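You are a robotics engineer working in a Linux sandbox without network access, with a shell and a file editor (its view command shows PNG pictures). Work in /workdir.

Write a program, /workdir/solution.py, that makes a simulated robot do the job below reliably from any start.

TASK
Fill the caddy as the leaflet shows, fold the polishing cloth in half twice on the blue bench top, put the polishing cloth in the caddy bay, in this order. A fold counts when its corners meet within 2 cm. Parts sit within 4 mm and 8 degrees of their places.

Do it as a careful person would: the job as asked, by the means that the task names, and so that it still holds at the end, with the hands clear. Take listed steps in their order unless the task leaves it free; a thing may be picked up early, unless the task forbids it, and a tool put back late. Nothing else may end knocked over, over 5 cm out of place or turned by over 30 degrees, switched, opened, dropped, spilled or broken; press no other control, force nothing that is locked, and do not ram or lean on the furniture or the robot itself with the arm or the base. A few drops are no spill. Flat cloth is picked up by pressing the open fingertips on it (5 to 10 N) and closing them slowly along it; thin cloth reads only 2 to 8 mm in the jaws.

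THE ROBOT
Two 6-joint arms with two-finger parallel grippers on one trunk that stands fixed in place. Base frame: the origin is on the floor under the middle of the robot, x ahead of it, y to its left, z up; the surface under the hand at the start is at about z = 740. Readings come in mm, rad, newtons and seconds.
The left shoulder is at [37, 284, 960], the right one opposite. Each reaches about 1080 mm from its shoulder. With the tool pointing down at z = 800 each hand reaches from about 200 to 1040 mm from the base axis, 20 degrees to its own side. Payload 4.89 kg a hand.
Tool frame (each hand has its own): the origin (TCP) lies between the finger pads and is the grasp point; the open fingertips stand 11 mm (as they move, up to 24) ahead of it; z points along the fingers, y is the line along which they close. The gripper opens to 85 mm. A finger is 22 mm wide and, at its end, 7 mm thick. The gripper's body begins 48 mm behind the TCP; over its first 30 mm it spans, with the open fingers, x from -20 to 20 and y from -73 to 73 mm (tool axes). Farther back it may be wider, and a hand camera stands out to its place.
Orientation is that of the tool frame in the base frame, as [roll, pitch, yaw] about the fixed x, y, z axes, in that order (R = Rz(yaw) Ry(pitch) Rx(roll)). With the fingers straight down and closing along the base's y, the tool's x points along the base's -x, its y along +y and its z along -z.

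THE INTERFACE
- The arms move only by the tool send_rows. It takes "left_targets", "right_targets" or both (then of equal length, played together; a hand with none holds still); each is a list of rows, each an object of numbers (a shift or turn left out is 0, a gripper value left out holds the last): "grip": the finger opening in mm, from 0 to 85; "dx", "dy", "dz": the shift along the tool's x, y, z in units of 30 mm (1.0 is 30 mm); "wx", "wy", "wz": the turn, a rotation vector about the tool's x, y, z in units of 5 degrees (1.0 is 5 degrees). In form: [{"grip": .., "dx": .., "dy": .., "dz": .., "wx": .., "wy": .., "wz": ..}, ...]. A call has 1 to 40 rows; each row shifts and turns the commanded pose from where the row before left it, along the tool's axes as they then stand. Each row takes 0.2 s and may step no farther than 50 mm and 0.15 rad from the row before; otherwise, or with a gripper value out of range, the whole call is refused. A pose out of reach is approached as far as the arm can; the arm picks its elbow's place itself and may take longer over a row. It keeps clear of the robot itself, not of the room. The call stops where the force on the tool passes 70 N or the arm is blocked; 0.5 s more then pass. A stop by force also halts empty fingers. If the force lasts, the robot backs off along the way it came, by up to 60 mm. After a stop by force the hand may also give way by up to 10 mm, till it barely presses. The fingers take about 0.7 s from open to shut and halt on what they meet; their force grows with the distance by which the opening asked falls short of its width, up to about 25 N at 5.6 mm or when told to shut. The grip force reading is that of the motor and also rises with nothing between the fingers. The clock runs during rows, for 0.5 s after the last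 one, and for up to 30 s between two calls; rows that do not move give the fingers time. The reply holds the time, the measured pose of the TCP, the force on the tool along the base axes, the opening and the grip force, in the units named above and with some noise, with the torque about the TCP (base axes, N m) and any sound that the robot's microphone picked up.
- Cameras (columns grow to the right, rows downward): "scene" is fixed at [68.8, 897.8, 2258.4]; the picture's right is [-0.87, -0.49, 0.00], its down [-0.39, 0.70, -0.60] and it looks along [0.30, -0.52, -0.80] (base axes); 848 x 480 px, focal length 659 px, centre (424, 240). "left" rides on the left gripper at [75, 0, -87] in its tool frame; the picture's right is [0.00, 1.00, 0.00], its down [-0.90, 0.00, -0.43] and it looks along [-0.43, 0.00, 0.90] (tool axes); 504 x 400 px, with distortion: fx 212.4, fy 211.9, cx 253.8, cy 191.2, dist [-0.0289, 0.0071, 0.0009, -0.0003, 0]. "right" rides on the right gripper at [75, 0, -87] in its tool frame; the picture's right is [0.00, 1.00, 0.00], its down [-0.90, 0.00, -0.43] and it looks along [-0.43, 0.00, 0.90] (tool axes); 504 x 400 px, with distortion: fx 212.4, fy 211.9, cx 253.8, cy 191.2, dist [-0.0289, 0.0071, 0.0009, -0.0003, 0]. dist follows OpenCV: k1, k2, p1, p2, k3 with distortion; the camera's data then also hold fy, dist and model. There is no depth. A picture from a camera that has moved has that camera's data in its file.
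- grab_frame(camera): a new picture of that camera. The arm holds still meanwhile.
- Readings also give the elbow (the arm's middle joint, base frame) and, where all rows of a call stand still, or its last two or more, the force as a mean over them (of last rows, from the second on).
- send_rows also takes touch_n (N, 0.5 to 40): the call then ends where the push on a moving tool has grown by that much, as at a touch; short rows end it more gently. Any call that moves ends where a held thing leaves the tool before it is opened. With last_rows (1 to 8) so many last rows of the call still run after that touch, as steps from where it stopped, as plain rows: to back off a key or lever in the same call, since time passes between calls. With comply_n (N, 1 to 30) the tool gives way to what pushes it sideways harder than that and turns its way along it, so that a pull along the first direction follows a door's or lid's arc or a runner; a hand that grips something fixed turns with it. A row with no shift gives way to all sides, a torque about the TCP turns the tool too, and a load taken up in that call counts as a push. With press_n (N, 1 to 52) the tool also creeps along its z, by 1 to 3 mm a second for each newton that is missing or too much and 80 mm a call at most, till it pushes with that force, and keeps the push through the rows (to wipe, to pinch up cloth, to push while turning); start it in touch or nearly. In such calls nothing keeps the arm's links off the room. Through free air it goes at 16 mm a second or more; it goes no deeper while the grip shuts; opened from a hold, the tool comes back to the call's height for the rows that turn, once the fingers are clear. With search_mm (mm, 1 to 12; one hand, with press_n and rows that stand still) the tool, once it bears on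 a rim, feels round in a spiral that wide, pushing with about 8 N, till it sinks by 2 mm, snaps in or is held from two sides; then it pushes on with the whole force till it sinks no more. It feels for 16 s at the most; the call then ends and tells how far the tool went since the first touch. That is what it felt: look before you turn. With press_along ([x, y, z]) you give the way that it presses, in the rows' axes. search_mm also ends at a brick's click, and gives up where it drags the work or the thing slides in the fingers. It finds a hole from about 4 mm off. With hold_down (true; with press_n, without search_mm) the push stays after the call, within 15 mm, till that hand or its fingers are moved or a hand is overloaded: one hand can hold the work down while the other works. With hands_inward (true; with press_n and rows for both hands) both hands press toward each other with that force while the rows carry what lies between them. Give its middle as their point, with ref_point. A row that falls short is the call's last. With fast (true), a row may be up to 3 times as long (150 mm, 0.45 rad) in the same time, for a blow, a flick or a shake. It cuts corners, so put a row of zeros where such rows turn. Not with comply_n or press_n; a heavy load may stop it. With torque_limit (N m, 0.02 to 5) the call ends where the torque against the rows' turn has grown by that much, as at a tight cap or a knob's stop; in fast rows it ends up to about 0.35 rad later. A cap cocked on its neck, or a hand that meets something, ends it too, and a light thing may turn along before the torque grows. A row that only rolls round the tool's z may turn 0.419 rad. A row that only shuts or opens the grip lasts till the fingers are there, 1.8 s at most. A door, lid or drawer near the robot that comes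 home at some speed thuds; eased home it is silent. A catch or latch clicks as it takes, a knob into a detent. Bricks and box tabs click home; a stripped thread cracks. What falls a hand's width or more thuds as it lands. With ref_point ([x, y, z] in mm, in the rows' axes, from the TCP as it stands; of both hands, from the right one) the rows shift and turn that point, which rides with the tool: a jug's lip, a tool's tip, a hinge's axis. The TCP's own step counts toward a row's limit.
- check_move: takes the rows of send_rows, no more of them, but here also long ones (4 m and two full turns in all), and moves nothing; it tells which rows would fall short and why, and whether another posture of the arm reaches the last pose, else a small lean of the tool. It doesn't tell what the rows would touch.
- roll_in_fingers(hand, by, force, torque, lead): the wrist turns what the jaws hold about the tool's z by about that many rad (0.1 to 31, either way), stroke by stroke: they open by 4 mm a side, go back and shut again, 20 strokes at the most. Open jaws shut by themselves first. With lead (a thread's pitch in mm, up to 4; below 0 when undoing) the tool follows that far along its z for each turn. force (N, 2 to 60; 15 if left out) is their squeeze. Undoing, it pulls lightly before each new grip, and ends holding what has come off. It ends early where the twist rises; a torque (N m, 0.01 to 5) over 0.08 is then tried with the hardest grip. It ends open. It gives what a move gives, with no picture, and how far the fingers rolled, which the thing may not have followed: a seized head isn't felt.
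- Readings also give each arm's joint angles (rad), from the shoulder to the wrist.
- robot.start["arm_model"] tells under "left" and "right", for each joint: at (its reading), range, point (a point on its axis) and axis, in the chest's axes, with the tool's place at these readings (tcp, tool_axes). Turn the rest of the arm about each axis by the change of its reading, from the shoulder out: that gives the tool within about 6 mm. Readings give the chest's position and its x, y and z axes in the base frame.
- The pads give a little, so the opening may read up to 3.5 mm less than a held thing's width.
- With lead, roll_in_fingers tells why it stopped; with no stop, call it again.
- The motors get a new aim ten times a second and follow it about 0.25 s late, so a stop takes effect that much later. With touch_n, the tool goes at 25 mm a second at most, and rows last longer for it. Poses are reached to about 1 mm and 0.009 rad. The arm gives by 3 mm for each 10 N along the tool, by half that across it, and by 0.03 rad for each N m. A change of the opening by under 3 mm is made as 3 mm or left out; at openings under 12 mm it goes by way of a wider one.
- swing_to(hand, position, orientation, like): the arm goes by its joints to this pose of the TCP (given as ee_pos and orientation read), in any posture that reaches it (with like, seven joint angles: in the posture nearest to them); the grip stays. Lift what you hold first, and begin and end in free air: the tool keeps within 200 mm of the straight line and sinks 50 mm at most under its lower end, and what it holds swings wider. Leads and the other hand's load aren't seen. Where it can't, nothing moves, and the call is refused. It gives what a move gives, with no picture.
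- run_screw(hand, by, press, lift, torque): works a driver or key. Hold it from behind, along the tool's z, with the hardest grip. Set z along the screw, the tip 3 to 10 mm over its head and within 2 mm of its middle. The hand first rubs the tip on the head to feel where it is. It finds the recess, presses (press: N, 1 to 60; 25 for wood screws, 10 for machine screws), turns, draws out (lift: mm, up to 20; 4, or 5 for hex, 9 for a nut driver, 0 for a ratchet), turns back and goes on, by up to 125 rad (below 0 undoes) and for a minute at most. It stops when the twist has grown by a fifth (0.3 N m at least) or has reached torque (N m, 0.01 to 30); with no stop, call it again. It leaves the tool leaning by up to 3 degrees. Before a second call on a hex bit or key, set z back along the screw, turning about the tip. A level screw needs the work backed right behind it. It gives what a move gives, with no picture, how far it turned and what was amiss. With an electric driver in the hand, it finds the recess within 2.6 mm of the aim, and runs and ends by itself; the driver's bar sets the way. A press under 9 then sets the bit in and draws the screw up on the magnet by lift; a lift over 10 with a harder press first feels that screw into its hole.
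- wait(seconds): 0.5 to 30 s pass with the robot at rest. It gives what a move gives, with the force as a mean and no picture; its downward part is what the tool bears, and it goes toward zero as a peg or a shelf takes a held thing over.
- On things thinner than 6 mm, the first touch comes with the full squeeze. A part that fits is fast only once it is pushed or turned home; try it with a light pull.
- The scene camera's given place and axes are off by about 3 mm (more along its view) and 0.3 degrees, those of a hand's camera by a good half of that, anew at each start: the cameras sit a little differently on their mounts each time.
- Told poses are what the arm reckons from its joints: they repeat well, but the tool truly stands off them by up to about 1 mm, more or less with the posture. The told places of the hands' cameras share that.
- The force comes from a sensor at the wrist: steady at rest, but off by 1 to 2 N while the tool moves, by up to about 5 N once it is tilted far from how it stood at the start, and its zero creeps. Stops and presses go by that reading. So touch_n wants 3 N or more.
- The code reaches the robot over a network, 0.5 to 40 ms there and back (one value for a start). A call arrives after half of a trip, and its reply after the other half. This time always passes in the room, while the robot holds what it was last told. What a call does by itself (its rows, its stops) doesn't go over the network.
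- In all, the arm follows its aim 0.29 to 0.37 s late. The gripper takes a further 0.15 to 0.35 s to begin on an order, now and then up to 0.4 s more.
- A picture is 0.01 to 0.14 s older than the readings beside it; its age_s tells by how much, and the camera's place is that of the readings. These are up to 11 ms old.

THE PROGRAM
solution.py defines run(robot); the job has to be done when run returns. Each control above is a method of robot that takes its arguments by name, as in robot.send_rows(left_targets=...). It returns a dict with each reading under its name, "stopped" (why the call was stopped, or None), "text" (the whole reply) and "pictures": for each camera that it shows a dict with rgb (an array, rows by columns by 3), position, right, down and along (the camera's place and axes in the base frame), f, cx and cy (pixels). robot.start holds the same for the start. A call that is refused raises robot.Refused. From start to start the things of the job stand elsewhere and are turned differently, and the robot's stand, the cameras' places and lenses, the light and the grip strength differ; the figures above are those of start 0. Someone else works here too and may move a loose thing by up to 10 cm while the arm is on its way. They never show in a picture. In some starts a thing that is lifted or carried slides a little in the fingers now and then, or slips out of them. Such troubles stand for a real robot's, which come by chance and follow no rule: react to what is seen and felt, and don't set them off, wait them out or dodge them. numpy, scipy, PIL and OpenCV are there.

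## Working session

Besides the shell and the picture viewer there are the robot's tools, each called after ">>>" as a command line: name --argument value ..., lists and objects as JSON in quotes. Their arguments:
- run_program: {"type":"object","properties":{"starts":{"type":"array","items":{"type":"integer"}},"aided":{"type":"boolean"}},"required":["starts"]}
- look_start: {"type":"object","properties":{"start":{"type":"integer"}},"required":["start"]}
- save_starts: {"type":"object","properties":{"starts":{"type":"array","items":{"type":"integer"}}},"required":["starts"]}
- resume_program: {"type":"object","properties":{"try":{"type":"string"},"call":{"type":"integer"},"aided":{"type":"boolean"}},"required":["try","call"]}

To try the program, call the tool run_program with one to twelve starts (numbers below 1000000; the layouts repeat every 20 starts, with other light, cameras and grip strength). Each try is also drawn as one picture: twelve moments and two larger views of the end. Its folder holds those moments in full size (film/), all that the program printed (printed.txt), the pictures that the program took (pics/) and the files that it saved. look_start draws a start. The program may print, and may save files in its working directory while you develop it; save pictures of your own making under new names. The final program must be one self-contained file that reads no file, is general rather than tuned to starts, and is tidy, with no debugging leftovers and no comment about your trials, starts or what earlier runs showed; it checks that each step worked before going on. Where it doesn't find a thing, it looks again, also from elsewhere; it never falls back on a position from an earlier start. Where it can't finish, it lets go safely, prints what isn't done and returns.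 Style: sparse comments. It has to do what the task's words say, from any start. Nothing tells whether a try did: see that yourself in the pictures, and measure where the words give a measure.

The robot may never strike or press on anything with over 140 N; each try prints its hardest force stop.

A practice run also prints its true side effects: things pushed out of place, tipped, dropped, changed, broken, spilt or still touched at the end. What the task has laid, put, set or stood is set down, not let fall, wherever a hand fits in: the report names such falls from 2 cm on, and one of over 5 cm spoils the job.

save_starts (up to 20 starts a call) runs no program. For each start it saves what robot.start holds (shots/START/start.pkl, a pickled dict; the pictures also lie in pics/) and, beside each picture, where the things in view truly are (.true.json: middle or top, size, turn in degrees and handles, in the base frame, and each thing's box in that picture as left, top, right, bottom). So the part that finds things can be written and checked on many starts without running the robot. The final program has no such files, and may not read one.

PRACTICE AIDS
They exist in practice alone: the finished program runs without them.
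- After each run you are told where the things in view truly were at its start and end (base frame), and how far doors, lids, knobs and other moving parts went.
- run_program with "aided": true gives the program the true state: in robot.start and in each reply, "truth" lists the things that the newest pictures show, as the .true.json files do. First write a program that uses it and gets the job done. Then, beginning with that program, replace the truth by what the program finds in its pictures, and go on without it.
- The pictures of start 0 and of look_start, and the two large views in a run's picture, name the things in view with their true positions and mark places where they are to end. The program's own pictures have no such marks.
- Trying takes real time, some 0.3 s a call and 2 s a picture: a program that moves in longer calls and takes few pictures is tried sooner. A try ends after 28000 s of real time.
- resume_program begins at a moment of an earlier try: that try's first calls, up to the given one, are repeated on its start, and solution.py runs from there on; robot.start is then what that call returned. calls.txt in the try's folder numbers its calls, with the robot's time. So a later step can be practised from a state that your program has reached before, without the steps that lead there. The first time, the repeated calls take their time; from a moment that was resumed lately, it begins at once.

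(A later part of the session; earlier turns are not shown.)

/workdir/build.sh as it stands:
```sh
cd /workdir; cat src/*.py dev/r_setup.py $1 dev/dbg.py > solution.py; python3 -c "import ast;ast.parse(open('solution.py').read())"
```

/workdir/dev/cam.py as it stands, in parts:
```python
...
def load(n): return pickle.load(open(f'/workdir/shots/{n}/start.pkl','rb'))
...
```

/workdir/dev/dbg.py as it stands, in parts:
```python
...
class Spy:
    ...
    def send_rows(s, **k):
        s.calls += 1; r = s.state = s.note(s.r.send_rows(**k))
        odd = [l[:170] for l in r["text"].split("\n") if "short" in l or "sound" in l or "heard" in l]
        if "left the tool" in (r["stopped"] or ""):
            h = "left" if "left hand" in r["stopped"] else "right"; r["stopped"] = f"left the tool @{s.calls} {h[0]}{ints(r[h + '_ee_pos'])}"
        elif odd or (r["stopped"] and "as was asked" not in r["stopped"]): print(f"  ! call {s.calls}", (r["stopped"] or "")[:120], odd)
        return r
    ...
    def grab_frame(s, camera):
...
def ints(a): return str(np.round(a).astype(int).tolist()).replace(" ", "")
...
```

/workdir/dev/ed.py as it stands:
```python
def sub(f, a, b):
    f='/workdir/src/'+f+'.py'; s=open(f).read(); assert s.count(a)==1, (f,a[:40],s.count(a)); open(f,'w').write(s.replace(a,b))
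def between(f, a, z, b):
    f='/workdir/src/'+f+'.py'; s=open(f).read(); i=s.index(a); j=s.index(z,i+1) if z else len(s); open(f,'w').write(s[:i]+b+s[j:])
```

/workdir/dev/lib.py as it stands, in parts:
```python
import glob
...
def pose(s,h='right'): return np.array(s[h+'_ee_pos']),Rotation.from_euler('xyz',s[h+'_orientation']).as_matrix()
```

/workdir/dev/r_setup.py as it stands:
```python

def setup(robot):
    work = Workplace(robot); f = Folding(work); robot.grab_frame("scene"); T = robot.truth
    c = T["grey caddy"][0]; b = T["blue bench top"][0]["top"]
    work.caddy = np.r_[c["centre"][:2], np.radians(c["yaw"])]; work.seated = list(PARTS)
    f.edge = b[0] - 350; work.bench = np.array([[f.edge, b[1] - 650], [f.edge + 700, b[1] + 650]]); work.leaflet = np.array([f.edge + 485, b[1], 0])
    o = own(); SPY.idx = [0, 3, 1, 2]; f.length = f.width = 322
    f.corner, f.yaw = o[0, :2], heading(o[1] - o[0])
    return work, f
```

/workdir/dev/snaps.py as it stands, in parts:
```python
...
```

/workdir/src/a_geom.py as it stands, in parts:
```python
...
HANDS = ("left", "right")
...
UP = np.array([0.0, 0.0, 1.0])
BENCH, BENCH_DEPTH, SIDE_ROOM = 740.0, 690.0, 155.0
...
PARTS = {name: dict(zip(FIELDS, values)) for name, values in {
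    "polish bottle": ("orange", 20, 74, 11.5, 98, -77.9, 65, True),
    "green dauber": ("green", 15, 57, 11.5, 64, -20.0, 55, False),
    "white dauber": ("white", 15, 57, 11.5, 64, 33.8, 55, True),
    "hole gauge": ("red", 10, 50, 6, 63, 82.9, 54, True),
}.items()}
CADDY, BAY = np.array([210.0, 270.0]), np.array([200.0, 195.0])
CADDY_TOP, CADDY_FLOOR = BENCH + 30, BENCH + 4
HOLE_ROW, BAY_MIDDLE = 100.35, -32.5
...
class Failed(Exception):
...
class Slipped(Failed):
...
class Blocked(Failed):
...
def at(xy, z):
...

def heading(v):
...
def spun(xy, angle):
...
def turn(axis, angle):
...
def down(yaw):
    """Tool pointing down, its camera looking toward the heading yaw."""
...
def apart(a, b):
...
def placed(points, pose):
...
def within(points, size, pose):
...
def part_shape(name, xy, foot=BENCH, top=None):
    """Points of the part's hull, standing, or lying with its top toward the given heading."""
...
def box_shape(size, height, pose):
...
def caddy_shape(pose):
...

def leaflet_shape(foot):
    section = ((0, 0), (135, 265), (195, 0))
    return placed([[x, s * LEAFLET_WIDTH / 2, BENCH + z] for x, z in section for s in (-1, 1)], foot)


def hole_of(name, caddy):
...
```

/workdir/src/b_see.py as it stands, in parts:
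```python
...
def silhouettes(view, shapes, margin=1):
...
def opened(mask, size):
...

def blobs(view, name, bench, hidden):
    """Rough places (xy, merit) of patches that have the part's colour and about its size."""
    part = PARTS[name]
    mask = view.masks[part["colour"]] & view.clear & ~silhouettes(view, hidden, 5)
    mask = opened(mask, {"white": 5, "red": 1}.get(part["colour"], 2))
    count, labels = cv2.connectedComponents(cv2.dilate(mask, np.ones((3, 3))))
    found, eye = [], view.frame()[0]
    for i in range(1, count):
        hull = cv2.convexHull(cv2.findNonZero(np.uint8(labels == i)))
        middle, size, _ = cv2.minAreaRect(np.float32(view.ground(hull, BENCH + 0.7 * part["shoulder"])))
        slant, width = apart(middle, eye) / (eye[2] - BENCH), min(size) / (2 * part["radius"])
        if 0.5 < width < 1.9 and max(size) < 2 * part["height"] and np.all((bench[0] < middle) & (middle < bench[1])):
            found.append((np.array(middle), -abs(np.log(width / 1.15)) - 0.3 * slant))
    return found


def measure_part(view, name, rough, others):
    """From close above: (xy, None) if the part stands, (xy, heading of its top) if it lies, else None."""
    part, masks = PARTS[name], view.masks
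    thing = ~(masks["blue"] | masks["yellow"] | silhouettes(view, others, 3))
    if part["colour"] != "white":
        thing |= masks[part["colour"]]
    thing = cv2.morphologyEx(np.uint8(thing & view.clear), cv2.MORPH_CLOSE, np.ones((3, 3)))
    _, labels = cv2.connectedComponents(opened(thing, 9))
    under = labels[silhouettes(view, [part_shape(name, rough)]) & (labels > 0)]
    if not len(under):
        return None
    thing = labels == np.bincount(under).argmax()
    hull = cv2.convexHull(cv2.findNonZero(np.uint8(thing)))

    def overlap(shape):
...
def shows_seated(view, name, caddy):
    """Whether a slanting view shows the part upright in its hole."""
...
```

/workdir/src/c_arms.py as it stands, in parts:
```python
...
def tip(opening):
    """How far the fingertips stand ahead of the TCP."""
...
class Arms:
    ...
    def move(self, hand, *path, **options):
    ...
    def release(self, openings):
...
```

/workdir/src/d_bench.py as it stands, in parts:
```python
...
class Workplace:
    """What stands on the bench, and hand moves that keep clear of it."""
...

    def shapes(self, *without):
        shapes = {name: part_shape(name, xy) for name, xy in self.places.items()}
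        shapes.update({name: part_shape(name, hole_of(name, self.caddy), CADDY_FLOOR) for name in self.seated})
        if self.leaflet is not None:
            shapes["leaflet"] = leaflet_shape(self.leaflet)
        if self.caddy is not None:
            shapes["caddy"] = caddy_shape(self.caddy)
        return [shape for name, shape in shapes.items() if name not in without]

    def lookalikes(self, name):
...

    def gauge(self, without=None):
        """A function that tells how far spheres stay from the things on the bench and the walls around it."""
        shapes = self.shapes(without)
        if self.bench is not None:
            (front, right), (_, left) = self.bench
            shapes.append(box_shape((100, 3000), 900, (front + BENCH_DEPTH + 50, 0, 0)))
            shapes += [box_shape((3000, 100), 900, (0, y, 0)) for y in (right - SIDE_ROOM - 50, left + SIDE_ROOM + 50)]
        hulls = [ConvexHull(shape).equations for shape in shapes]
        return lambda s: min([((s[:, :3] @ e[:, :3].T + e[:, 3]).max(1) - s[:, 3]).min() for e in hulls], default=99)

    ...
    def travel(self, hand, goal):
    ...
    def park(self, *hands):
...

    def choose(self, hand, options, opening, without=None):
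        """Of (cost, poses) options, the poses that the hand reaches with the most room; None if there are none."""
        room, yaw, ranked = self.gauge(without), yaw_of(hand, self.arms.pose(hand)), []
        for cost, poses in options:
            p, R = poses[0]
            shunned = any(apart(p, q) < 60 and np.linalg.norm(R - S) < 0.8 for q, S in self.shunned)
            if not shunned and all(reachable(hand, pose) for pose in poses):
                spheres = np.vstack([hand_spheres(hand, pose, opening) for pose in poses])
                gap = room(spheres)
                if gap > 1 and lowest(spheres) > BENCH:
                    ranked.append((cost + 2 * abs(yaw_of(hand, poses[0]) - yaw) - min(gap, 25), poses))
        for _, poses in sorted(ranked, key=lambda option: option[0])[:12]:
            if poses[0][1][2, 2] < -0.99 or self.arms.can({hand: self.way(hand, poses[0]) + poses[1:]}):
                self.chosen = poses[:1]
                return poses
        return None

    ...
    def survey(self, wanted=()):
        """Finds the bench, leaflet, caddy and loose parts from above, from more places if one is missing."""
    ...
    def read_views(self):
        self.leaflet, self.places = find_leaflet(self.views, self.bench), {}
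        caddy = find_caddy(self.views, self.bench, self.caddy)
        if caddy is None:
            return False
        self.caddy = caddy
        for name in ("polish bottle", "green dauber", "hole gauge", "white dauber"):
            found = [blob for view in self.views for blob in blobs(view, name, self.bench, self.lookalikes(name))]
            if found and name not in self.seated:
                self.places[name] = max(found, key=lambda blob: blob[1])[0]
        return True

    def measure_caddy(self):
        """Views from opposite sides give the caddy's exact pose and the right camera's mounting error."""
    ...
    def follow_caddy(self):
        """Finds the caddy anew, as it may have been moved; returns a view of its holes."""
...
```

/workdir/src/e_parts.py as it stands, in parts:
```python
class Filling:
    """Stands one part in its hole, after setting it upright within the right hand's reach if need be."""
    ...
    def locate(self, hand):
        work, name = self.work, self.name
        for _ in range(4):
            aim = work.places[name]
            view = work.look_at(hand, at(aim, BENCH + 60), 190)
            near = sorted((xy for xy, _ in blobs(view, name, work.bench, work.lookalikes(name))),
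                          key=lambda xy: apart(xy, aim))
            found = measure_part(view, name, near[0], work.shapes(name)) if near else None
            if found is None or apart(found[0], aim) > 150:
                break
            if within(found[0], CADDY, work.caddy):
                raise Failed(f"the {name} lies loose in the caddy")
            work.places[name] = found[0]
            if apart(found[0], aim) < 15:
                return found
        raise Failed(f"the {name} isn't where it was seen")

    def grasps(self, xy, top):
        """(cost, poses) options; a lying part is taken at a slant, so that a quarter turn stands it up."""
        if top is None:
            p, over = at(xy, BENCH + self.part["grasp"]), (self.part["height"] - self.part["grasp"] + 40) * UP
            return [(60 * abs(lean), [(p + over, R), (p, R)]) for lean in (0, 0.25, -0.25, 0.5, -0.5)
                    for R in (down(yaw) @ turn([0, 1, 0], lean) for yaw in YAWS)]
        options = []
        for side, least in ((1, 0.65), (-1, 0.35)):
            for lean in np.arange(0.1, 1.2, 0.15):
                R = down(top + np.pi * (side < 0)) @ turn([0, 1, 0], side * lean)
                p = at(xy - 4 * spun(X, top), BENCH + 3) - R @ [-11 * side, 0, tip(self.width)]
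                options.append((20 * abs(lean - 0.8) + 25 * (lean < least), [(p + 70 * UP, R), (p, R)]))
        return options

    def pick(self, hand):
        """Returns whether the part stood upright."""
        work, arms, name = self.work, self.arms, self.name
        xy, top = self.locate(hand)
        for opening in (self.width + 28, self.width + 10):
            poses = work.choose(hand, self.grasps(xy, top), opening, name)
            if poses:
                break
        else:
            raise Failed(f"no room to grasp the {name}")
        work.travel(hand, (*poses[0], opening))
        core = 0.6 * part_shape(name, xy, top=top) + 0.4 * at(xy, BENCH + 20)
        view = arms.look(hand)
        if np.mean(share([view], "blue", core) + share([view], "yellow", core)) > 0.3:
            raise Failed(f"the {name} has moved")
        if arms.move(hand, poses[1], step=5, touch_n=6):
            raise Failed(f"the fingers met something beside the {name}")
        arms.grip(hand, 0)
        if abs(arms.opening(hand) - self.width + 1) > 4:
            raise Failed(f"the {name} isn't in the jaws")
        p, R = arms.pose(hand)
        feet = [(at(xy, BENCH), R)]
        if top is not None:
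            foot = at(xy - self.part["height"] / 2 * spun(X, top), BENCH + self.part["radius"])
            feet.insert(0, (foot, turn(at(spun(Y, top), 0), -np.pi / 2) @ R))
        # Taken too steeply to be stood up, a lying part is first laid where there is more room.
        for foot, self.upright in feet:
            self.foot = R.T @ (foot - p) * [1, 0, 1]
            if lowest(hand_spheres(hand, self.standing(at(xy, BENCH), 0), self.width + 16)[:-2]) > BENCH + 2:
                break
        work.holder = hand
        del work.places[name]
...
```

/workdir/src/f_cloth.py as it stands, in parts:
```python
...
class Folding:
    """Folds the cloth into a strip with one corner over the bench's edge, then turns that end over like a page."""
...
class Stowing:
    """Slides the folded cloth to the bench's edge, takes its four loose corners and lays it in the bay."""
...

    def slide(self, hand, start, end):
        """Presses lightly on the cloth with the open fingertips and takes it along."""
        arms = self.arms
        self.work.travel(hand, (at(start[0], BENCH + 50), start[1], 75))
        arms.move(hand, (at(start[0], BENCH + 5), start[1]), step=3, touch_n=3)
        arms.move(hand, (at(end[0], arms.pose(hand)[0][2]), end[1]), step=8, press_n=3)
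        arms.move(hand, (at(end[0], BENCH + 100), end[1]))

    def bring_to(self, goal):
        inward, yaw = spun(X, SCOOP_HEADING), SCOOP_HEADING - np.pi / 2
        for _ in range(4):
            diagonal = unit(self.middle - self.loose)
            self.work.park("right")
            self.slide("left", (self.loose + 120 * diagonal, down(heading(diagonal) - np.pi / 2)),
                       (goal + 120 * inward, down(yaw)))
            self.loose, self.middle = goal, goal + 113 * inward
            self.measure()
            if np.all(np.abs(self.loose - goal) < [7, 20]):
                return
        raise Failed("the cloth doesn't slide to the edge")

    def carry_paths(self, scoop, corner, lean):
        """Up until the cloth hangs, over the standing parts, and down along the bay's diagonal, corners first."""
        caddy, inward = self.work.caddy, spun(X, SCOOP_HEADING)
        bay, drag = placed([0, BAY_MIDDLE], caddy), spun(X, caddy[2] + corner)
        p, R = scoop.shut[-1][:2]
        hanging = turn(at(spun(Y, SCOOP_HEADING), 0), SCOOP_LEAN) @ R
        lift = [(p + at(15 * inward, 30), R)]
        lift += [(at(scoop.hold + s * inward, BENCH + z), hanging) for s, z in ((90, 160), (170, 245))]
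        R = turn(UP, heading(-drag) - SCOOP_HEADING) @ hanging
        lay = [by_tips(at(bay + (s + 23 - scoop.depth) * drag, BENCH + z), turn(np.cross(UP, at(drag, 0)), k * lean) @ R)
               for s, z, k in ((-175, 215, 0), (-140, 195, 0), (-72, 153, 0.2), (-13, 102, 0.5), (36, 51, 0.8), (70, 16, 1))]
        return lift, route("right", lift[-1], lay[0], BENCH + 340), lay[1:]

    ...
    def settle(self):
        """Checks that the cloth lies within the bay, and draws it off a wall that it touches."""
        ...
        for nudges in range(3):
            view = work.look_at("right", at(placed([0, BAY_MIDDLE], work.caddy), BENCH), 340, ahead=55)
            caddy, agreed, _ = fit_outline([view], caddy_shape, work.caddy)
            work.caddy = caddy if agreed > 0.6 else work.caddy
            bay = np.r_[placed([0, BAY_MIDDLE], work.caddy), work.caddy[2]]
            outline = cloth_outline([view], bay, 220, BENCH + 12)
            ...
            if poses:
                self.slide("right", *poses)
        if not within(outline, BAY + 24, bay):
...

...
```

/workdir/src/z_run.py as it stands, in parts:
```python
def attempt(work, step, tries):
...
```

```bash
cd /workdir && cat > dev/r_show.py <<'E'
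def run(robot):
    s = robot.start; print({k: np.round(s["right_" + k], 2).tolist() for k in ("ee_pos", "orientation", "joint angles")}, s["time"])
    print([l for l in s["text"].split("\n") if not l.startswith(("left_", "right_", "chest"))])
E
sh build.sh dev/r_show.py; sed -n 65,69p runs/047_start73/calls.txt
```

```text
65 113.0 s send_rows
66 115.0 s send_rows
67 116.7 s send_rows
68 117.5 s send_rows
69 118.9 s send_rows
```

>>> resume_program --try "047_start73" --call 67

```text
start 73: the program ran to its end; ended at 117 s after 0 calls; force stops 0; side effects: pk coarse is still touched; picture: runs/051_start73/film.png
truly, at the start (base frame, mm): grey caddy middle [558.0, -399.0, 755.0], turned 39.0 degrees; polish bottle middle [814.0, -302.0, 789.0], turned 77.0 degrees; felt dauber middle [646.0, 219.0, 772.0], turned -90.0 degrees; felt dauber middle [720.0, 272.0, 772.0], turned -116.0 degrees; hole gauge middle [790.0, -239.0, 771.0], turned -109.0 degrees; polishing cloth middle [604.0, 25.0, 741.0], its own corners [[479.0, 212.0, 741.0], [420.0, -101.0, 741.0], [729.0, -157.0, 741.0], [789.0, 150.0, 742.0]], 99% lying open; blue bench top top [720.0, -50.0, 740.0], turned 90.0 degrees; caddy bay top [579.0, -424.0, 744.0], turned -141.0 degrees
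truly, at the end (base frame, mm): grey caddy middle [558.0, -399.0, 755.0], turned 39.0 degrees; felt dauber middle [642.0, 213.0, 817.0], turned -89.0 degrees; felt dauber middle [720.0, 272.0, 772.0], turned -116.0 degrees; hole gauge middle [790.0, -239.0, 771.0], turned -109.0 degrees; polishing cloth middle [604.0, 25.0, 741.0], its own corners [[479.0, 212.0, 741.0], [420.0, -101.0, 741.0], [729.0, -157.0, 741.0], [789.0, 150.0, 742.0]], 99% lying open; blue bench top top [720.0, -50.0, 740.0], turned 90.0 degrees; caddy bay top [578.0, -424.0, 744.0], turned -141.0 degrees; leaflet middle [949.0, -46.0, 873.0], turned -92.0 degrees
{'ee_pos': [644.1, 217.7, 839.6], 'orientation': [-3.14, 0.21, 1.05], 'joint angles': [0.7, 1.39, 0.0, 0.03, 1.22, 1.64, 2.79]} 116.7
['time: 116.7', 'right hand out of reach, approached as far as the arm can: row 5 (row 5: joint 3 at its end (1 is at the shoulder); short by 1.0 mm and 0.122 rad)', "right joints allow a turn about the tool's z of: [0.175, -5.76]"]
```

```bash
cd /workdir && python3 - <<'E'
exec(open('dev/ed.py').read())
between('f_cloth','    def slide(self, hand','    def bring_to(','')
sub('f_cloth','''            self.slide("left", (self.loose + 120 * diagonal, down(heading(diagonal) - np.pi / 2)),
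                       (goal + 120 * inward, down(yaw)))''','''            start = at(self.loose + 120 * diagonal, BENCH + 28), down(heading(diagonal) - np.pi / 2)
            self.work.stroke("left", start, (goal + 120 * inward, down(yaw)), 75)''')
sub('f_cloth','self.slide("right", *poses)','work.stroke("right", *poses, 75)')
sub('d_bench','''    def choose(self, hand, options, opening, without=None):''','''    def stroke(self, hand, start, end, opening, step=8):
        """Presses lightly with the fingertips on what lies under them and takes it along."""
        arms, (p, R) = self.arms, start
        self.travel(hand, (p + 22 * UP, R, opening))
        arms.move(hand, (p - 23 * UP, R), step=3, touch_n=3)
        arms.move(hand, (at(end[0], arms.pose(hand)[0][2]), end[1]), step=step, press_n=3)
        arms.move(hand, (at(end[0], p[2] + 72), end[1]))

    def choose(self, hand, options, opening, without=None, least=1):''')
sub('d_bench','if gap > 1 and lowest','if gap > least and lowest')
between('e_parts','    def pick(self, hand):','        work.travel(hand, (*poses[0], opening))','''    def roll_aside(self, hand, xy, top):
        """Rolls a lying part under the fingertips, away from what it lies against."""
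        work, room = self.work, self.work.gauge(self.name)
        away = max((top - np.pi / 2, top + np.pi / 2), key=lambda k: room(np.r_[xy + spun(40 * X, k), BENCH, 0][None]))
        z = BENCH + self.width + tip(16)
        options = [(2 * s, [(at(xy + spun(k * X, away), z), down(away)) for k in (s, 16 - s)]) for s in (-7, -3, 1, 4)]
        poses = work.choose(hand, options + [(c, [(p, down(away + np.pi)) for p, _ in o]) for c, o in options], 16, self.name)
        if poses:
            work.stroke(hand, *poses, 16, step=3)
        return bool(poses)

    def find_grasp(self, hand):
        for _ in range(6):
            xy, top = self.locate(hand)
            for opening in (self.width + 28, self.width + 10):
                poses = self.work.choose(hand, self.grasps(xy, top), opening, self.name, 1 if top is None else 6)
                if poses:
                    return xy, top, poses, opening
            self.work.shunned = []
            if top is None or not self.roll_aside(hand, xy, top):
                break
        raise Failed(f"no room to grasp the {self.name}")

    def pick(self, hand):
        """Returns whether the part stood upright."""
        work, arms, name = self.work, self.arms, self.name
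        xy, top, poses, opening = self.find_grasp(hand)
''')
sub('e_parts','raise Failed(f"the fingers met something beside the {name}")','raise Blocked(f"the fingers met something beside the {name}")')
E
cat > dev/r_x.py <<'E'
def run(robot):
    work = Workplace(robot); work.survey(); work.measure_caddy(); v = work.follow_caddy()
    work.seated = [k for k in PARTS if shows_seated(v, k, work.caddy)]; name = list(PARTS)[len(work.seated)]
    f = Filling(work, name); old = f.locate
    def locate(hand):
        r = old(hand); print(ints(r[0]), r[1] and round(r[1], 2), end=";"); return r
    f.locate = locate
    print(attempt(work, f.run, 5))
E
sh build.sh dev/r_x.py; grep -n "^15[3-6] " runs/047_start60/calls.txt
```

```text
153:153 251.1 s send_rows
154:154 251.9 s send_rows
155:155 253.4 s send_rows
156:156 256.7 s send_rows
```

>>> resume_program --try "047_start60" --call 156

```text
start 60: the program ran to its end; ended at 366 s after 71 calls; force stops 0; side effects: none; picture: runs/052_start60/film.png
truly, at the start (base frame, mm): grey caddy middle [621.0, -315.0, 755.0], turned -143.0 degrees; polish bottle middle [828.0, -213.0, 789.0], turned -179.0 degrees; felt dauber middle [582.0, 395.0, 772.0], turned 178.0 degrees; felt dauber middle [685.0, 239.0, 772.0], turned -124.0 degrees; hole gauge middle [882.0, -277.0, 771.0], turned 75.0 degrees; polishing cloth middle [644.0, 53.0, 741.0], its own corners [[527.0, 245.0, 741.0], [455.0, -65.0, 741.0], [761.0, -134.0, 741.0], [834.0, 170.0, 742.0]], 99% lying open; blue bench top top [770.0, 0.0, 740.0], turned 90.0 degrees; caddy bay top [601.0, -290.0, 744.0], turned 37.0 degrees
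truly, at the end (base frame, mm): grey caddy middle [621.0, -315.0, 755.0], turned -143.0 degrees; polish bottle middle [604.0, -211.0, 764.0], turned -86.0 degrees; felt dauber middle [582.0, 395.0, 772.0], turned 178.0 degrees; felt dauber middle [685.0, 239.0, 772.0], turned -124.0 degrees; hole gauge middle [882.0, -277.0, 771.0], turned 75.0 degrees; polishing cloth middle [644.0, 53.0, 741.0], its own corners [[527.0, 245.0, 741.0], [455.0, -65.0, 741.0], [761.0, -134.0, 741.0], [834.0, 170.0, 742.0]], 99% lying open; blue bench top top [770.0, 0.0, 740.0], turned 90.0 degrees; caddy bay top [601.0, -289.0, 744.0], turned 37.0 degrees; leaflet middle [971.0, 0.0, 873.0], turned -91.0 degrees
trouble: the polish bottle lies loose in the caddy
trouble: the polish bottle lies loose in the caddy
trouble: the polish bottle lies loose in the caddy
trouble: the polish bottle lies loose in the caddy
trouble: the polish bottle lies loose in the caddy
False
```

>>> resume_program --try "047_start66" --call 200

```text
start 66: the program ran to its end; ended at 457 s after 46 calls; force stops 0; side effects: none; picture: runs/053_start66/film.png
truly, at the start (base frame, mm): grey caddy middle [447.0, -310.0, 755.0], turned -89.0 degrees; polish bottle middle [712.0, -260.0, 789.0], turned 13.0 degrees; felt dauber middle [549.0, 336.0, 772.0], turned 166.0 degrees; felt dauber middle [614.0, 239.0, 772.0], turned -87.0 degrees; hole gauge middle [621.0, -276.0, 771.0], turned -91.0 degrees; polishing cloth middle [553.0, 57.0, 741.0], its own corners [[442.0, 253.0, 741.0], [360.0, -55.0, 741.0], [664.0, -133.0, 741.0], [746.0, 168.0, 742.0]], 99% lying open; blue bench top top [620.0, 0.0, 740.0], turned 90.0 degrees; caddy bay top [414.0, -311.0, 744.0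], turned 91.0 degrees; leaflet middle [851.0, 86.0, 873.0], turned -89.0 degrees
truly, at the end (base frame, mm): grey caddy middle [443.0, -306.0, 755.0], turned -90.0 degrees; polish bottle middle [545.0, -227.0, 793.0], turned 36.0 degrees; felt dauber middle [543.0, -284.0, 776.0], turned 77.0 degrees; felt dauber middle [545.0, -339.0, 776.0], turned 8.0 degrees; hole gauge middle [545.0, -388.0, 775.0], turned -147.0 degrees; polishing cloth middle [553.0, 57.0, 741.0], its own corners [[442.0, 253.0, 741.0], [360.0, -55.0, 741.0], [664.0, -133.0, 741.0], [746.0, 168.0, 742.0]], 99% lying open; blue bench top top [620.0, 0.0, 740.0], turned 90.0 degrees; caddy bay top [411.0, -306.0, 744.0], turned 90.0 degrees
[613,-301] 4.51;[627,-305] 4.45;[662,-419] None;True
```

```bash
cd /workdir && ls runs/052_start60/*.pkl | sed 's/.*snap//' | head -14 | tr '\n' ' '; python3 dev/snaps.py 3 504 '052_start60/snap01[5-9]'
```

```text
002_left.pkl 003_right.pkl 005_left.pkl 006_right.pkl 009_right.pkl 011_right.pkl 013_right.pkl 015_right.pkl 017_right.pkl 021_right.pkl 023_left.pkl 024_right.pkl 026_left.pkl 027_right.pkl 2
```

View /workdir/v/s.png

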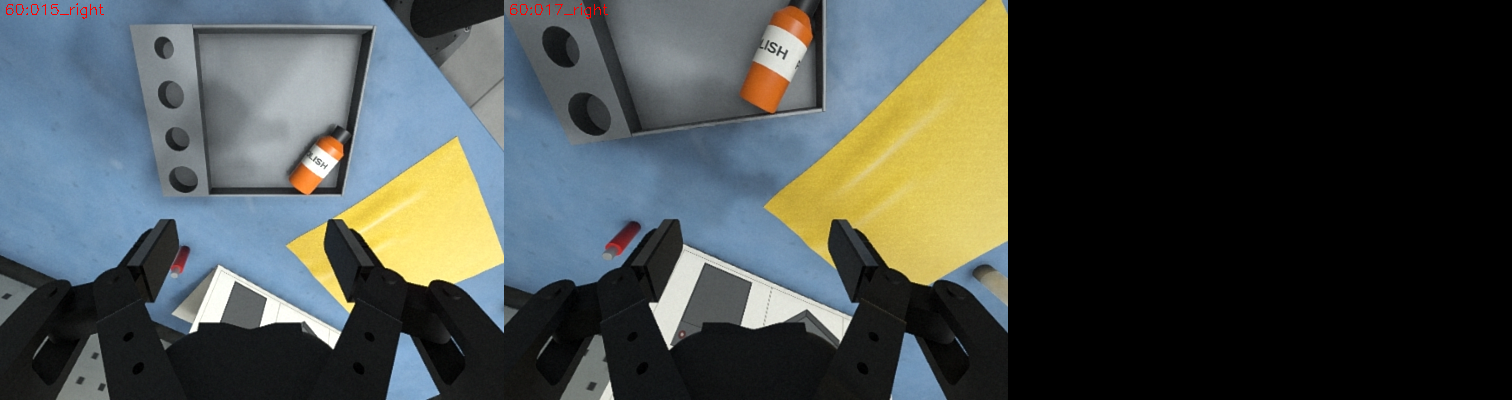

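```bash
cd /workdir && cp -r src /tmp/src_before_bay && python3 - <<'E'
exec(open('dev/ed.py').read())
sub('a_geom','''def leaflet_shape(''','''def caddy_walls(pose):
    """The block with the holes and the bay's three thin walls."""
    (w, d), block = CADDY, CADDY[1] - BAY[1] - 5
    boxes = ((w, block, 0, d - block), (w, 5, 0, 5 - d), (5, d, w - 5, 0), (5, d, 5 - w, 0))
    return [placed(box_shape((a, b), CADDY_TOP - BENCH, (x / 2, y / 2, 0)), pose) for a, b, x, y in boxes]


def bay_of(caddy):
    return np.r_[placed([0, BAY_MIDDLE], caddy), caddy[2]]


def leaflet_shape(''')
sub('b_see','''def blobs(view, name, bench, hidden):
    """Rough places (xy, merit) of patches that have the part's colour and about its size."""
    part = PARTS[name]
    mask = view.masks[part["colour"]] & view.clear & ~silhouettes(view, hidden, 5)
''','''def loose_things(view, caddy, others):
    """What is neither bench, cloth, caddy nor one of the others; on the bay's plain floor, what has sharp edges."""
    free, on_caddy = view.clear & ~silhouettes(view, others, 4), silhouettes(view, [caddy_shape(caddy)], 4)
    mask = np.uint8(free & ~(view.masks["blue"] | view.masks["yellow"] | on_caddy))
    floor = free & on_caddy & ~silhouettes(view, caddy_walls(caddy) + others, 11)
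    edges = cv2.findNonZero(opened(floor & (np.hypot(*np.gradient(np.log(view.light))) > 0.06), 2))
    if edges is not None:
        cv2.fillConvexPoly(mask, cv2.convexHull(edges), 1)
    return mask > 0


def blobs(view, name, bench, caddy, others):
    """Rough places (xy, merit) of patches that have the part's colour and about its size."""
    part = PARTS[name]
    mask = view.masks[part["colour"]] & view.clear & ~silhouettes(view, others, 5)
    if part["colour"] == "white":
        mask &= loose_things(view, caddy, others)
''')
sub('b_see','''def measure_part(view, name, rough, others):''','''def measure_part(view, name, rough, caddy, others):''')
sub('b_see','''    part, masks = PARTS[name], view.masks
    thing = ~(masks["blue"] | masks["yellow"] | silhouettes(view, others, 3))
    if part["colour"] != "white":
        thing |= masks[part["colour"]]
''','''    part, thing = PARTS[name], loose_things(view, caddy, others)
    if part["colour"] != "white":
        thing |= view.masks[part["colour"]]
''')
between('d_bench','    def shapes(self','    def gauge(','''    def shapes(self, without=None):
        shapes = {name: part_shape(name, xy) for name, xy in self.places.items()}
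        shapes.update({name: part_shape(name, hole_of(name, self.caddy), CADDY_FLOOR) for name in self.seated})
        if self.leaflet is not None:
            shapes["leaflet"] = leaflet_shape(self.leaflet)
        return [shape for name, shape in shapes.items() if name != without]

    def blobs(self, view, name):
        return blobs(view, name, self.bench, self.caddy, self.shapes(name))

    def floor_at(self, xy):
        return CADDY_FLOOR if within(xy, CADDY, self.caddy) else BENCH

''')
sub('d_bench','''        shapes = self.shapes(without)
''','''        shapes = self.shapes(without)
        if self.caddy is not None and without != "caddy":
            shapes += caddy_walls(self.caddy)
''')
sub('d_bench','for blob in blobs(view, name, self.bench, self.lookalikes(name))]','for blob in self.blobs(view, name)]')
sub('e_parts','''            near = sorted((xy for xy, _ in blobs(view, name, work.bench, work.lookalikes(name))),
                          key=lambda xy: apart(xy, aim))
            found = measure_part(view, name, near[0], work.shapes(name)) if near else None''','''            near = sorted((xy for xy, _ in work.blobs(view, name)), key=lambda xy: apart(xy, aim))
            found = measure_part(view, name, near[0], work.caddy, work.shapes(name)) if near else None''')
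sub('e_parts','''            if within(found[0], CADDY, work.caddy):
                raise Failed(f"the {name} lies loose in the caddy")''','''            if within(found[0], CADDY, work.caddy) and not within(found[0], BAY, bay_of(work.caddy)):
                raise Failed(f"the {name} lies on top of the caddy")''')
sub('e_parts','''        if top is None:
            p, over = at(xy, BENCH + self.part["grasp"])''','''        floor = self.work.floor_at(xy)
        if top is None:
            p, over = at(xy, floor + self.part["grasp"])''')
sub('e_parts','spun(X, top), BENCH + 3)','spun(X, top), floor + 3)')
sub('e_parts','z = BENCH + self.width + tip(16)','z = work.floor_at(xy) + self.width + tip(16)')
sub('e_parts','feet = [(at(xy, BENCH), R)]','feet = [(at(xy, work.floor_at(xy)), R)]')
sub('e_parts','''spun(X, top), BENCH + self.part["radius"])''','''spun(X, top), work.floor_at(xy) + self.part["radius"])''')
sub('f_cloth','''at(placed([0, BAY_MIDDLE], work.caddy), BENCH), 340''','''at(bay_of(work.caddy), BENCH), 340''')
sub('f_cloth','bay = np.r_[placed([0, BAY_MIDDLE], work.caddy), work.caddy[2]]','bay = bay_of(work.caddy)')
sub('f_cloth','bay, drag = placed([0, BAY_MIDDLE], caddy),','bay, drag = bay_of(caddy)[:2],')
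E
grep -n "lookalikes\|shapes(" src/*.py
cat > dev/r_drop2.py <<'E'
def run(robot):
    work = Workplace(robot); rng = np.random.default_rng(int(abs(robot.start["left_ee_pos"][1]) * 10))
    work.survey(); work.measure_caddy()
    for name in PARTS:
        f = Filling(work, name); todo = [name == "white dauber" or rng.random() < 0.5]
        def pick(hand, f=f, todo=todo, old=f.pick):
            stood = old(hand)
            print(f"[{SPY.calls}] {name[:3]} {hand[0]}{int(stood)}", end="; ")
            if todo[0] and hand == "right":
                todo[0] = False
                R = work.arms.pose(hand)[1]; p = at(placed(rng.uniform(-45, 45, 2) - [0, 20], bay_of(work.caddy)), BENCH + 120)
                work.travel(hand, (p, R))
                work.arms.move(hand, (p, R @ turn([0, 1, 0], -0.4))); work.arms.release({hand: 70}); work.arms.move(hand, (p + 50 * UP, R))
                raise Slipped("dropped")
            return stood
        def roll(*a, old=f.roll_aside):
            r = old(*a); print("roll", r, end="; "); return r
        f.pick, f.roll_aside = pick, roll
        if not attempt(work, f.run, 4): print("GAVE UP", name); break
    work.park(*HANDS); robot.grab_frame("scene")
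E
sh build.sh dev/r_drop2.py
```

```text
src/d_bench.py:13:    def shapes(self, without=None):
src/d_bench.py:21:        return blobs(view, name, self.bench, self.caddy, self.shapes(name))
src/d_bench.py:28:        shapes = self.shapes(without)
src/e_parts.py:32:            found = measure_part(view, name, near[0], work.caddy, work.shapes(name)) if near else None
```

>>> run_program --starts '[61,63,64,68,74,77]' --aided true

```text
start 61: the program ran to its end; ended at 284 s after 151 calls; force stops 0; side effects: none; picture: runs/054_start61/film.png
truly, at the start (base frame, mm): grey caddy middle [595.0, -242.0, 755.0], turned 90.0 degrees; polish bottle middle [866.0, -219.0, 789.0], turned -121.0 degrees; felt dauber middle [648.0, 289.0, 772.0], turned 149.0 degrees; felt dauber middle [473.0, 336.0, 772.0], turned -162.0 degrees; hole gauge middle [878.0, -306.0, 771.0], turned -102.0 degrees; polishing cloth middle [689.0, 65.0, 741.0], its own corners [[569.0, 255.0, 741.0], [502.0, -56.0, 741.0], [809.0, -120.0, 741.0], [877.0, 185.0, 742.0]], 99% lying open; blue bench top top [770.0, 0.0, 740.0], turned 90.0 degrees; caddy bay top [627.0, -242.0, 744.0], turned -90.0 degrees; leaflet middle [981.0, 61.0, 873.0], turned -86.0 degrees
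truly, at the end (base frame, mm): grey caddy middle [595.0, -241.0, 755.0], turned 89.0 degrees; polish bottle middle [494.0, -317.0, 793.0], turned -24.0 degrees; felt dauber middle [493.0, -259.0, 776.0], turned -122.0 degrees; felt dauber middle [495.0, -205.0, 776.0], turned -106.0 degrees; hole gauge middle [495.0, -157.0, 775.0], turned -102.0 degrees; polishing cloth middle [689.0, 65.0, 741.0], its own corners [[569.0, 255.0, 741.0], [502.0, -56.0, 741.0], [809.0, -120.0, 741.0], [877.0, 185.0, 742.0]], 99% lying open; blue bench top top [770.0, 0.0, 740.0], turned 90.0 degrees; caddy bay top [627.0, -241.0, 744.0], turned -91.0 degrees
[19] pol r1; trouble: dropped
[40] pol r1; [54] gre l1; [65] gre r1; [78] whi r1; trouble: dropped
[100] whi r0; [111] whi r1; trouble: left the tool @112 r[643,-477,885]
[129] whi r1; [142] hol r1;

start 63: the program ran to its end; ended at 359 s after 191 calls; force stops 0; side effects: none; picture: runs/054_start63/film.png
truly, at the start (base frame, mm): grey caddy middle [636.0, -294.0, 755.0], turned 22.0 degrees; polish bottle middle [883.0, -221.0, 789.0], turned -125.0 degrees; felt dauber middle [652.0, 457.0, 772.0], turned 155.0 degrees; felt dauber middle [817.0, 297.0, 772.0], turned -178.0 degrees; hole gauge middle [827.0, -65.0, 771.0], turned -159.0 degrees; polishing cloth middle [628.0, 109.0, 741.0], its own corners [[510.0, 301.0, 741.0], [439.0, -10.0, 741.0], [746.0, -78.0, 741.0], [817.0, 227.0, 742.0]], 99% lying open; blue bench top top [770.0, 50.0, 740.0], turned 90.0 degrees; caddy bay top [649.0, -324.0, 744.0], turned -158.0 degrees
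truly, at the end (base frame, mm): grey caddy middle [636.0, -294.0, 755.0], turned 22.0 degrees; polish bottle middle [527.0, -231.0, 793.0], turned -100.0 degrees; felt dauber middle [581.0, -208.0, 776.0], turned 173.0 degrees; felt dauber middle [629.0, -189.0, 776.0], turned -154.0 degrees; hole gauge middle [675.0, -170.0, 775.0], turned 96.0 degrees; polishing cloth middle [628.0, 109.0, 741.0], its own corners [[510.0, 301.0, 741.0], [439.0, -10.0, 741.0], [746.0, -78.0, 741.0], [817.0, 227.0, 742.0]], 99% lying open; blue bench top top [770.0, 50.0, 740.0], turned 90.0 degrees; caddy bay top [648.0, -324.0, 744.0], turned -158.0 degrees
[19] pol r1; trouble: dropped
[40] pol r1;   ! call 44 stopped in row 10 (right hand): it sank and bears again, or is held from two sides; the commanded pose is now the measur []
[55] gre l1; [66] gre r1; trouble: dropped
[87] gre r1;   ! call 91 stopped in row 10 (right hand): it sank and bears again, or is held from two sides; the commanded pose is now the measur []
[102] whi l1; [113] whi r1; trouble: dropped
[134] whi r1;   ! call 138 stopped in row 10 (right hand): it sank and bears again, or is held from two sides; the commanded pose is now the measur []
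[148] hol r1; trouble: dropped
[170] hol r0; [181] hol r1;   ! call 185 stopped in row 10 (right hand): it sank and bears again, or is held from two sides; the commanded pose is now the measur []

start 64: the program ran to its end; ended at 327 s after 159 calls; force stops 0; side effects: none; picture: runs/054_start64/film.png
truly, at the start (base frame, mm): grey caddy middle [506.0, -253.0, 755.0], turned -87.0 degrees; polish bottle middle [737.0, -53.0, 789.0], turned -177.0 degrees; felt dauber middle [551.0, 349.0, 772.0], turned 117.0 degrees; felt dauber middle [709.0, 519.0, 772.0], turned -135.0 degrees; hole gauge middle [646.0, -95.0, 771.0], turned -159.0 degrees; polishing cloth middle [606.0, 152.0, 741.0], its own corners [[489.0, 344.0, 741.0], [417.0, 34.0, 741.0], [723.0, -34.0, 741.0], [793.0, 269.0, 750.0]], 99% lying open; blue bench top top [670.0, 100.0, 740.0], turned 90.0 degrees; caddy bay top [474.0, -255.0, 744.0], turned 93.0 degrees; leaflet middle [886.0, 207.0, 873.0], turned -91.0 degrees
truly, at the end (base frame, mm): grey caddy middle [506.0, -247.0, 755.0], turned -87.0 degrees; polish bottle middle [602.0, -163.0, 793.0], turned -159.0 degrees; felt dauber middle [604.0, -223.0, 776.0], turned 44.0 degrees; felt dauber middle [607.0, -276.0, 776.0], turned -166.0 degrees; hole gauge middle [610.0, -325.0, 775.0], turned -155.0 degrees; polishing cloth middle [606.0, 152.0, 741.0], its own corners [[489.0, 344.0, 741.0], [417.0, 34.0, 741.0], [723.0, -34.0, 741.0], [793.0, 269.0, 750.0]], 99% lying open; blue bench top top [670.0, 100.0, 740.0], turned 90.0 degrees; caddy bay top [473.0, -249.0, 744.0], turned 93.0 degrees
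[19] pol r1; [34] gre l1; [45] gre r1; trouble: dropped
[67] gre r0; [78] gre r1;   ! call 82 stopped in row 10 (right hand): it sank and bears again, or is held from two sides; the commanded pose is now the measur []
[93] whi l1; [104] whi r1; trouble: dropped
[126] whi r0; [137] whi r1; [150] hol r1;

start 68: the program ran to its end; ended at 286 s after 148 calls; force stops 0; side effects: none; picture: runs/054_start68/film.png
truly, at the start (base frame, mm): grey caddy middle [576.0, -443.0, 755.0], turned -69.0 degrees; polish bottle middle [716.0, -252.0, 789.0], turned 86.0 degrees; felt dauber middle [700.0, 315.0, 772.0], turned -60.0 degrees; felt dauber middle [559.0, 281.0, 772.0], turned 124.0 degrees; hole gauge middle [565.0, -236.0, 771.0], turned -13.0 degrees; polishing cloth middle [545.0, 56.0, 741.0], its own corners [[452.0, 261.0, 741.0], [343.0, -38.0, 741.0], [638.0, -144.0, 741.0], [748.0, 149.0, 742.0]], 99% lying open; blue bench top top [670.0, 0.0, 740.0], turned 90.0 degrees; caddy bay top [545.0, -454.0, 744.0], turned 111.0 degrees; leaflet middle [898.0, 58.0, 873.0], turned -88.0 degrees
truly, at the end (base frame, mm): grey caddy middle [575.0, -443.0, 755.0], turned -70.0 degrees; polish bottle middle [642.0, -335.0, 793.0], turned 136.0 degrees; felt dauber middle [662.0, -389.0, 776.0], turned -127.0 degrees; felt dauber middle [680.0, -439.0, 776.0], turned -133.0 degrees; hole gauge middle [697.0, -486.0, 775.0], turned -8.0 degrees; polishing cloth middle [545.0, 56.0, 741.0], its own corners [[452.0, 261.0, 741.0], [343.0, -38.0, 741.0], [638.0, -144.0, 741.0], [748.0, 149.0, 742.0]], 99% lying open; blue bench top top [670.0, 0.0, 740.0], turned 90.0 degrees; caddy bay top [544.0, -454.0, 744.0], turned 110.0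 degrees
[19] pol r1; [33] gre l1; [44] gre r1; [57] whi r1; trouble: dropped
roll True; [85] whi r0; [97] whi r0; [108] whi r1; trouble: left the tool @109 r[659,-330,925]
[126] whi r1; [139] hol r1;

start 74: the program ran to its end; ended at 425 s after 227 calls; force stops 0; side effects: none; picture: runs/054_start74/film.png
truly, at the start (base frame, mm): grey caddy middle [552.0, -279.0, 755.0], turned 4.0 degrees; polish bottle middle [737.0, -206.0, 789.0], turned 61.0 degrees; felt dauber middle [769.0, 299.0, 772.0], turned 84.0 degrees; felt dauber middle [636.0, 317.0, 772.0], turned 51.0 degrees; hole gauge middle [706.0, -339.0, 771.0], turned 4.0 degrees; polishing cloth middle [575.0, 49.0, 741.0], its own corners [[454.0, 238.0, 741.0], [388.0, -73.0, 741.0], [696.0, -135.0, 741.0], [762.0, 170.0, 742.0]], 99% lying open; blue bench top top [670.0, 0.0, 740.0], turned 90.0 degrees; caddy bay top [555.0, -312.0, 744.0], turned -176.0 degrees; leaflet middle [889.0, -26.0, 873.0], turned -87.0 degrees
truly, at the end (base frame, mm): grey caddy middle [555.0, -276.0, 755.0], turned 4.0 degrees; polish bottle middle [471.0, -182.0, 793.0], turned 118.0 degrees; felt dauber middle [529.0, -176.0, 776.0], turned 38.0 degrees; felt dauber middle [583.0, -174.0, 776.0], turned -29.0 degrees; hole gauge middle [630.0, -170.0, 775.0], turned 9.0 degrees; polishing cloth middle [575.0, 49.0, 741.0], its own corners [[454.0, 238.0, 741.0], [388.0, -73.0, 741.0], [696.0, -135.0, 741.0], [762.0, 170.0, 742.0]], 99% lying open; blue bench top top [670.0, 0.0, 740.0], turned 90.0 degrees; caddy bay top [557.0, -309.0, 744.0], turned -176.0 degrees
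[19] pol r1; trouble: dropped
[40] pol r1; [54] gre l1; trouble: left the tool @55 l[470,310,863]
[74] gre r1; trouble: dropped
[96] gre r0; [108] gre r0; [119] gre r1; [134] whi l1; trouble: left the tool @135 l[471,310,884]
[154] whi r0; trouble: left the tool @155 r[491,212,925]
[173] whi r0; trouble: left the tool @175 r[662,-524,855]
[194] whi r0; [205] whi r1; [218] hol r1;

start 77: the program ran to its end; ended at 273 s after 144 calls; force stops 0; side effects: none; picture: runs/054_start77/film.png
truly, at the start (base frame, mm): grey caddy middle [449.0, -342.0, 755.0], turned -79.0 degrees; polish bottle middle [678.0, -411.0, 789.0], turned -29.0 degrees; felt dauber middle [630.0, 234.0, 772.0], turned 22.0 degrees; felt dauber middle [702.0, 299.0, 772.0], turned -156.0 degrees; hole gauge middle [697.0, -191.0, 771.0], turned -159.0 degrees; polishing cloth middle [525.0, -1.0, 741.0], its own corners [[403.0, 188.0, 741.0], [338.0, -123.0, 741.0], [646.0, -185.0, 741.0], [712.0, 121.0, 742.0]], 99% lying open; blue bench top top [620.0, -50.0, 740.0], turned 90.0 degrees; caddy bay top [417.0, -348.0, 744.0], turned 101.0 degrees; leaflet middle [844.0, -66.0, 873.0], turned -93.0 degrees
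truly, at the end (base frame, mm): grey caddy middle [449.0, -342.0, 755.0], turned -79.0 degrees; polish bottle middle [533.0, -246.0, 793.0], turned -36.0 degrees; felt dauber middle [545.0, -304.0, 776.0], turned -47.0 degrees; felt dauber middle [555.0, -356.0, 776.0], turned 125.0 degrees; hole gauge middle [564.0, -405.0, 775.0], turned -163.0 degrees; polishing cloth middle [525.0, -1.0, 741.0], its own corners [[403.0, 188.0, 741.0], [338.0, -123.0, 741.0], [646.0, -185.0, 741.0], [712.0, 121.0, 742.0]], 99% lying open; blue bench top top [620.0, -50.0, 740.0], turned 90.0 degrees; caddy bay top [417.0, -348.0, 744.0], turned 101.0 degrees
[19] pol r1; trouble: dropped
[40] pol r1; [53] gre r1; trouble: dropped
[74] gre r1; [88] whi l1; [99] whi r1;   ! call 101  ["right hand out of reach, approached as far as the arm can: row 3 (row 3: the arm would meet the robot's body; short by 1.0 mm and 0.087 rad)"]
trouble: a pose is out of reach
[122] whi r1; [135] hol r1;
```

```bash
cd /workdir/dev; python3 - <<'E'
from lib import *
for d in sorted(glob.glob('/workdir/runs/047_*')+glob.glob('/workdir/runs/054_*')):
    r=pickle.load(open(sorted(glob.glob(d+'/snap*'))[-1],'rb')); K=r['known']
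    print(d[-11:],[t['tilt'] for k in ('polish bottle','felt dauber','hole gauge') for t in K[k]],end='; ')
E
```

```text
047_start60 [90, 0, 0, 0]; 047_start62 [0, 0, 0, 0]; 047_start66 [0, 0, 0, 90]; 047_start67 [0, 0, 0, 0]; 047_start69 [0, 0, 0, 0]; 047_start73 [0, 0, 0, 0]; 054_start61 [0, 0, 0, 0]; 054_start63 [0, 0, 0, 0]; 054_start64 [0, 0, 0, 0]; 054_start68 [0, 0, 0, 0]; 054_start74 [0, 0, 0, 0]; 054_start77 [0, 0, 0, 0]; 
```

```bash
cd /workdir && cat > dev/r_move.py <<'E'
_real = run
def run(robot):
    rng = np.random.default_rng(int(abs(robot.start["left_ee_pos"][1]) * 10)); done = set()
    def jolt(lo=30, hi=100): return spun(X * rng.uniform(lo, hi), rng.uniform(0, 7))
    def once(key):
        new = key not in done; done.add(key); return new
    names = list(PARTS); rng.shuffle(names)
    loc, ins, meas, stow = Filling.locate, Filling.insert, Folding.measure, Stowing.run
    def locate(s, hand):
        if s.name in names[:2] and once("a" + s.name): j = jolt(90); print("a", s.name, ints(j)); s.work.places[s.name] = s.work.places[s.name] + j
        xy, top = loc(s, hand)
        if s.name == names[2] and once("b"): j = jolt(10); print("b", s.name, ints(j)); xy = s.work.places[s.name] = xy + j
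        return xy, top
    def insert(s):
        if s.name in names[1::2] and once("c" + s.name): j = jolt(5); print("c", ints(j)); s.work.caddy = s.work.caddy + [*j, rng.uniform(-.2, .2)]
        return ins(s)
    def measure(s):
        c = meas(s)
        if once("d"): j = jolt(15, 60); print("d", ints(j)); c = c + j
        return c
    def srun(s, again):
        if once("e"):
            j, k = jolt(), jolt(); print("e", ints(j), ints(k)); s.work.caddy = s.work.caddy + [*j, rng.uniform(-.2, .2)]; s.folding.loose = s.folding.loose + k
        return stow(s, again)
    Filling.locate, Filling.insert, Folding.measure, Stowing.run = locate, insert, measure, srun
    _real(robot)
E
sed -i 's/^QUIET = .*/QUIET = {"in", "cloth", "pinch", "strip", "stack", "scooped", "laid", "fold1", "scooped4", "stow plan"}/; s/"as was asked" not in r\["stopped"\]/"as was asked" not in r["stopped"] and "it sank" not in r["stopped"]/' dev/dbg.py
sh build.sh dev/r_move.py
```

```text
(no output)
```

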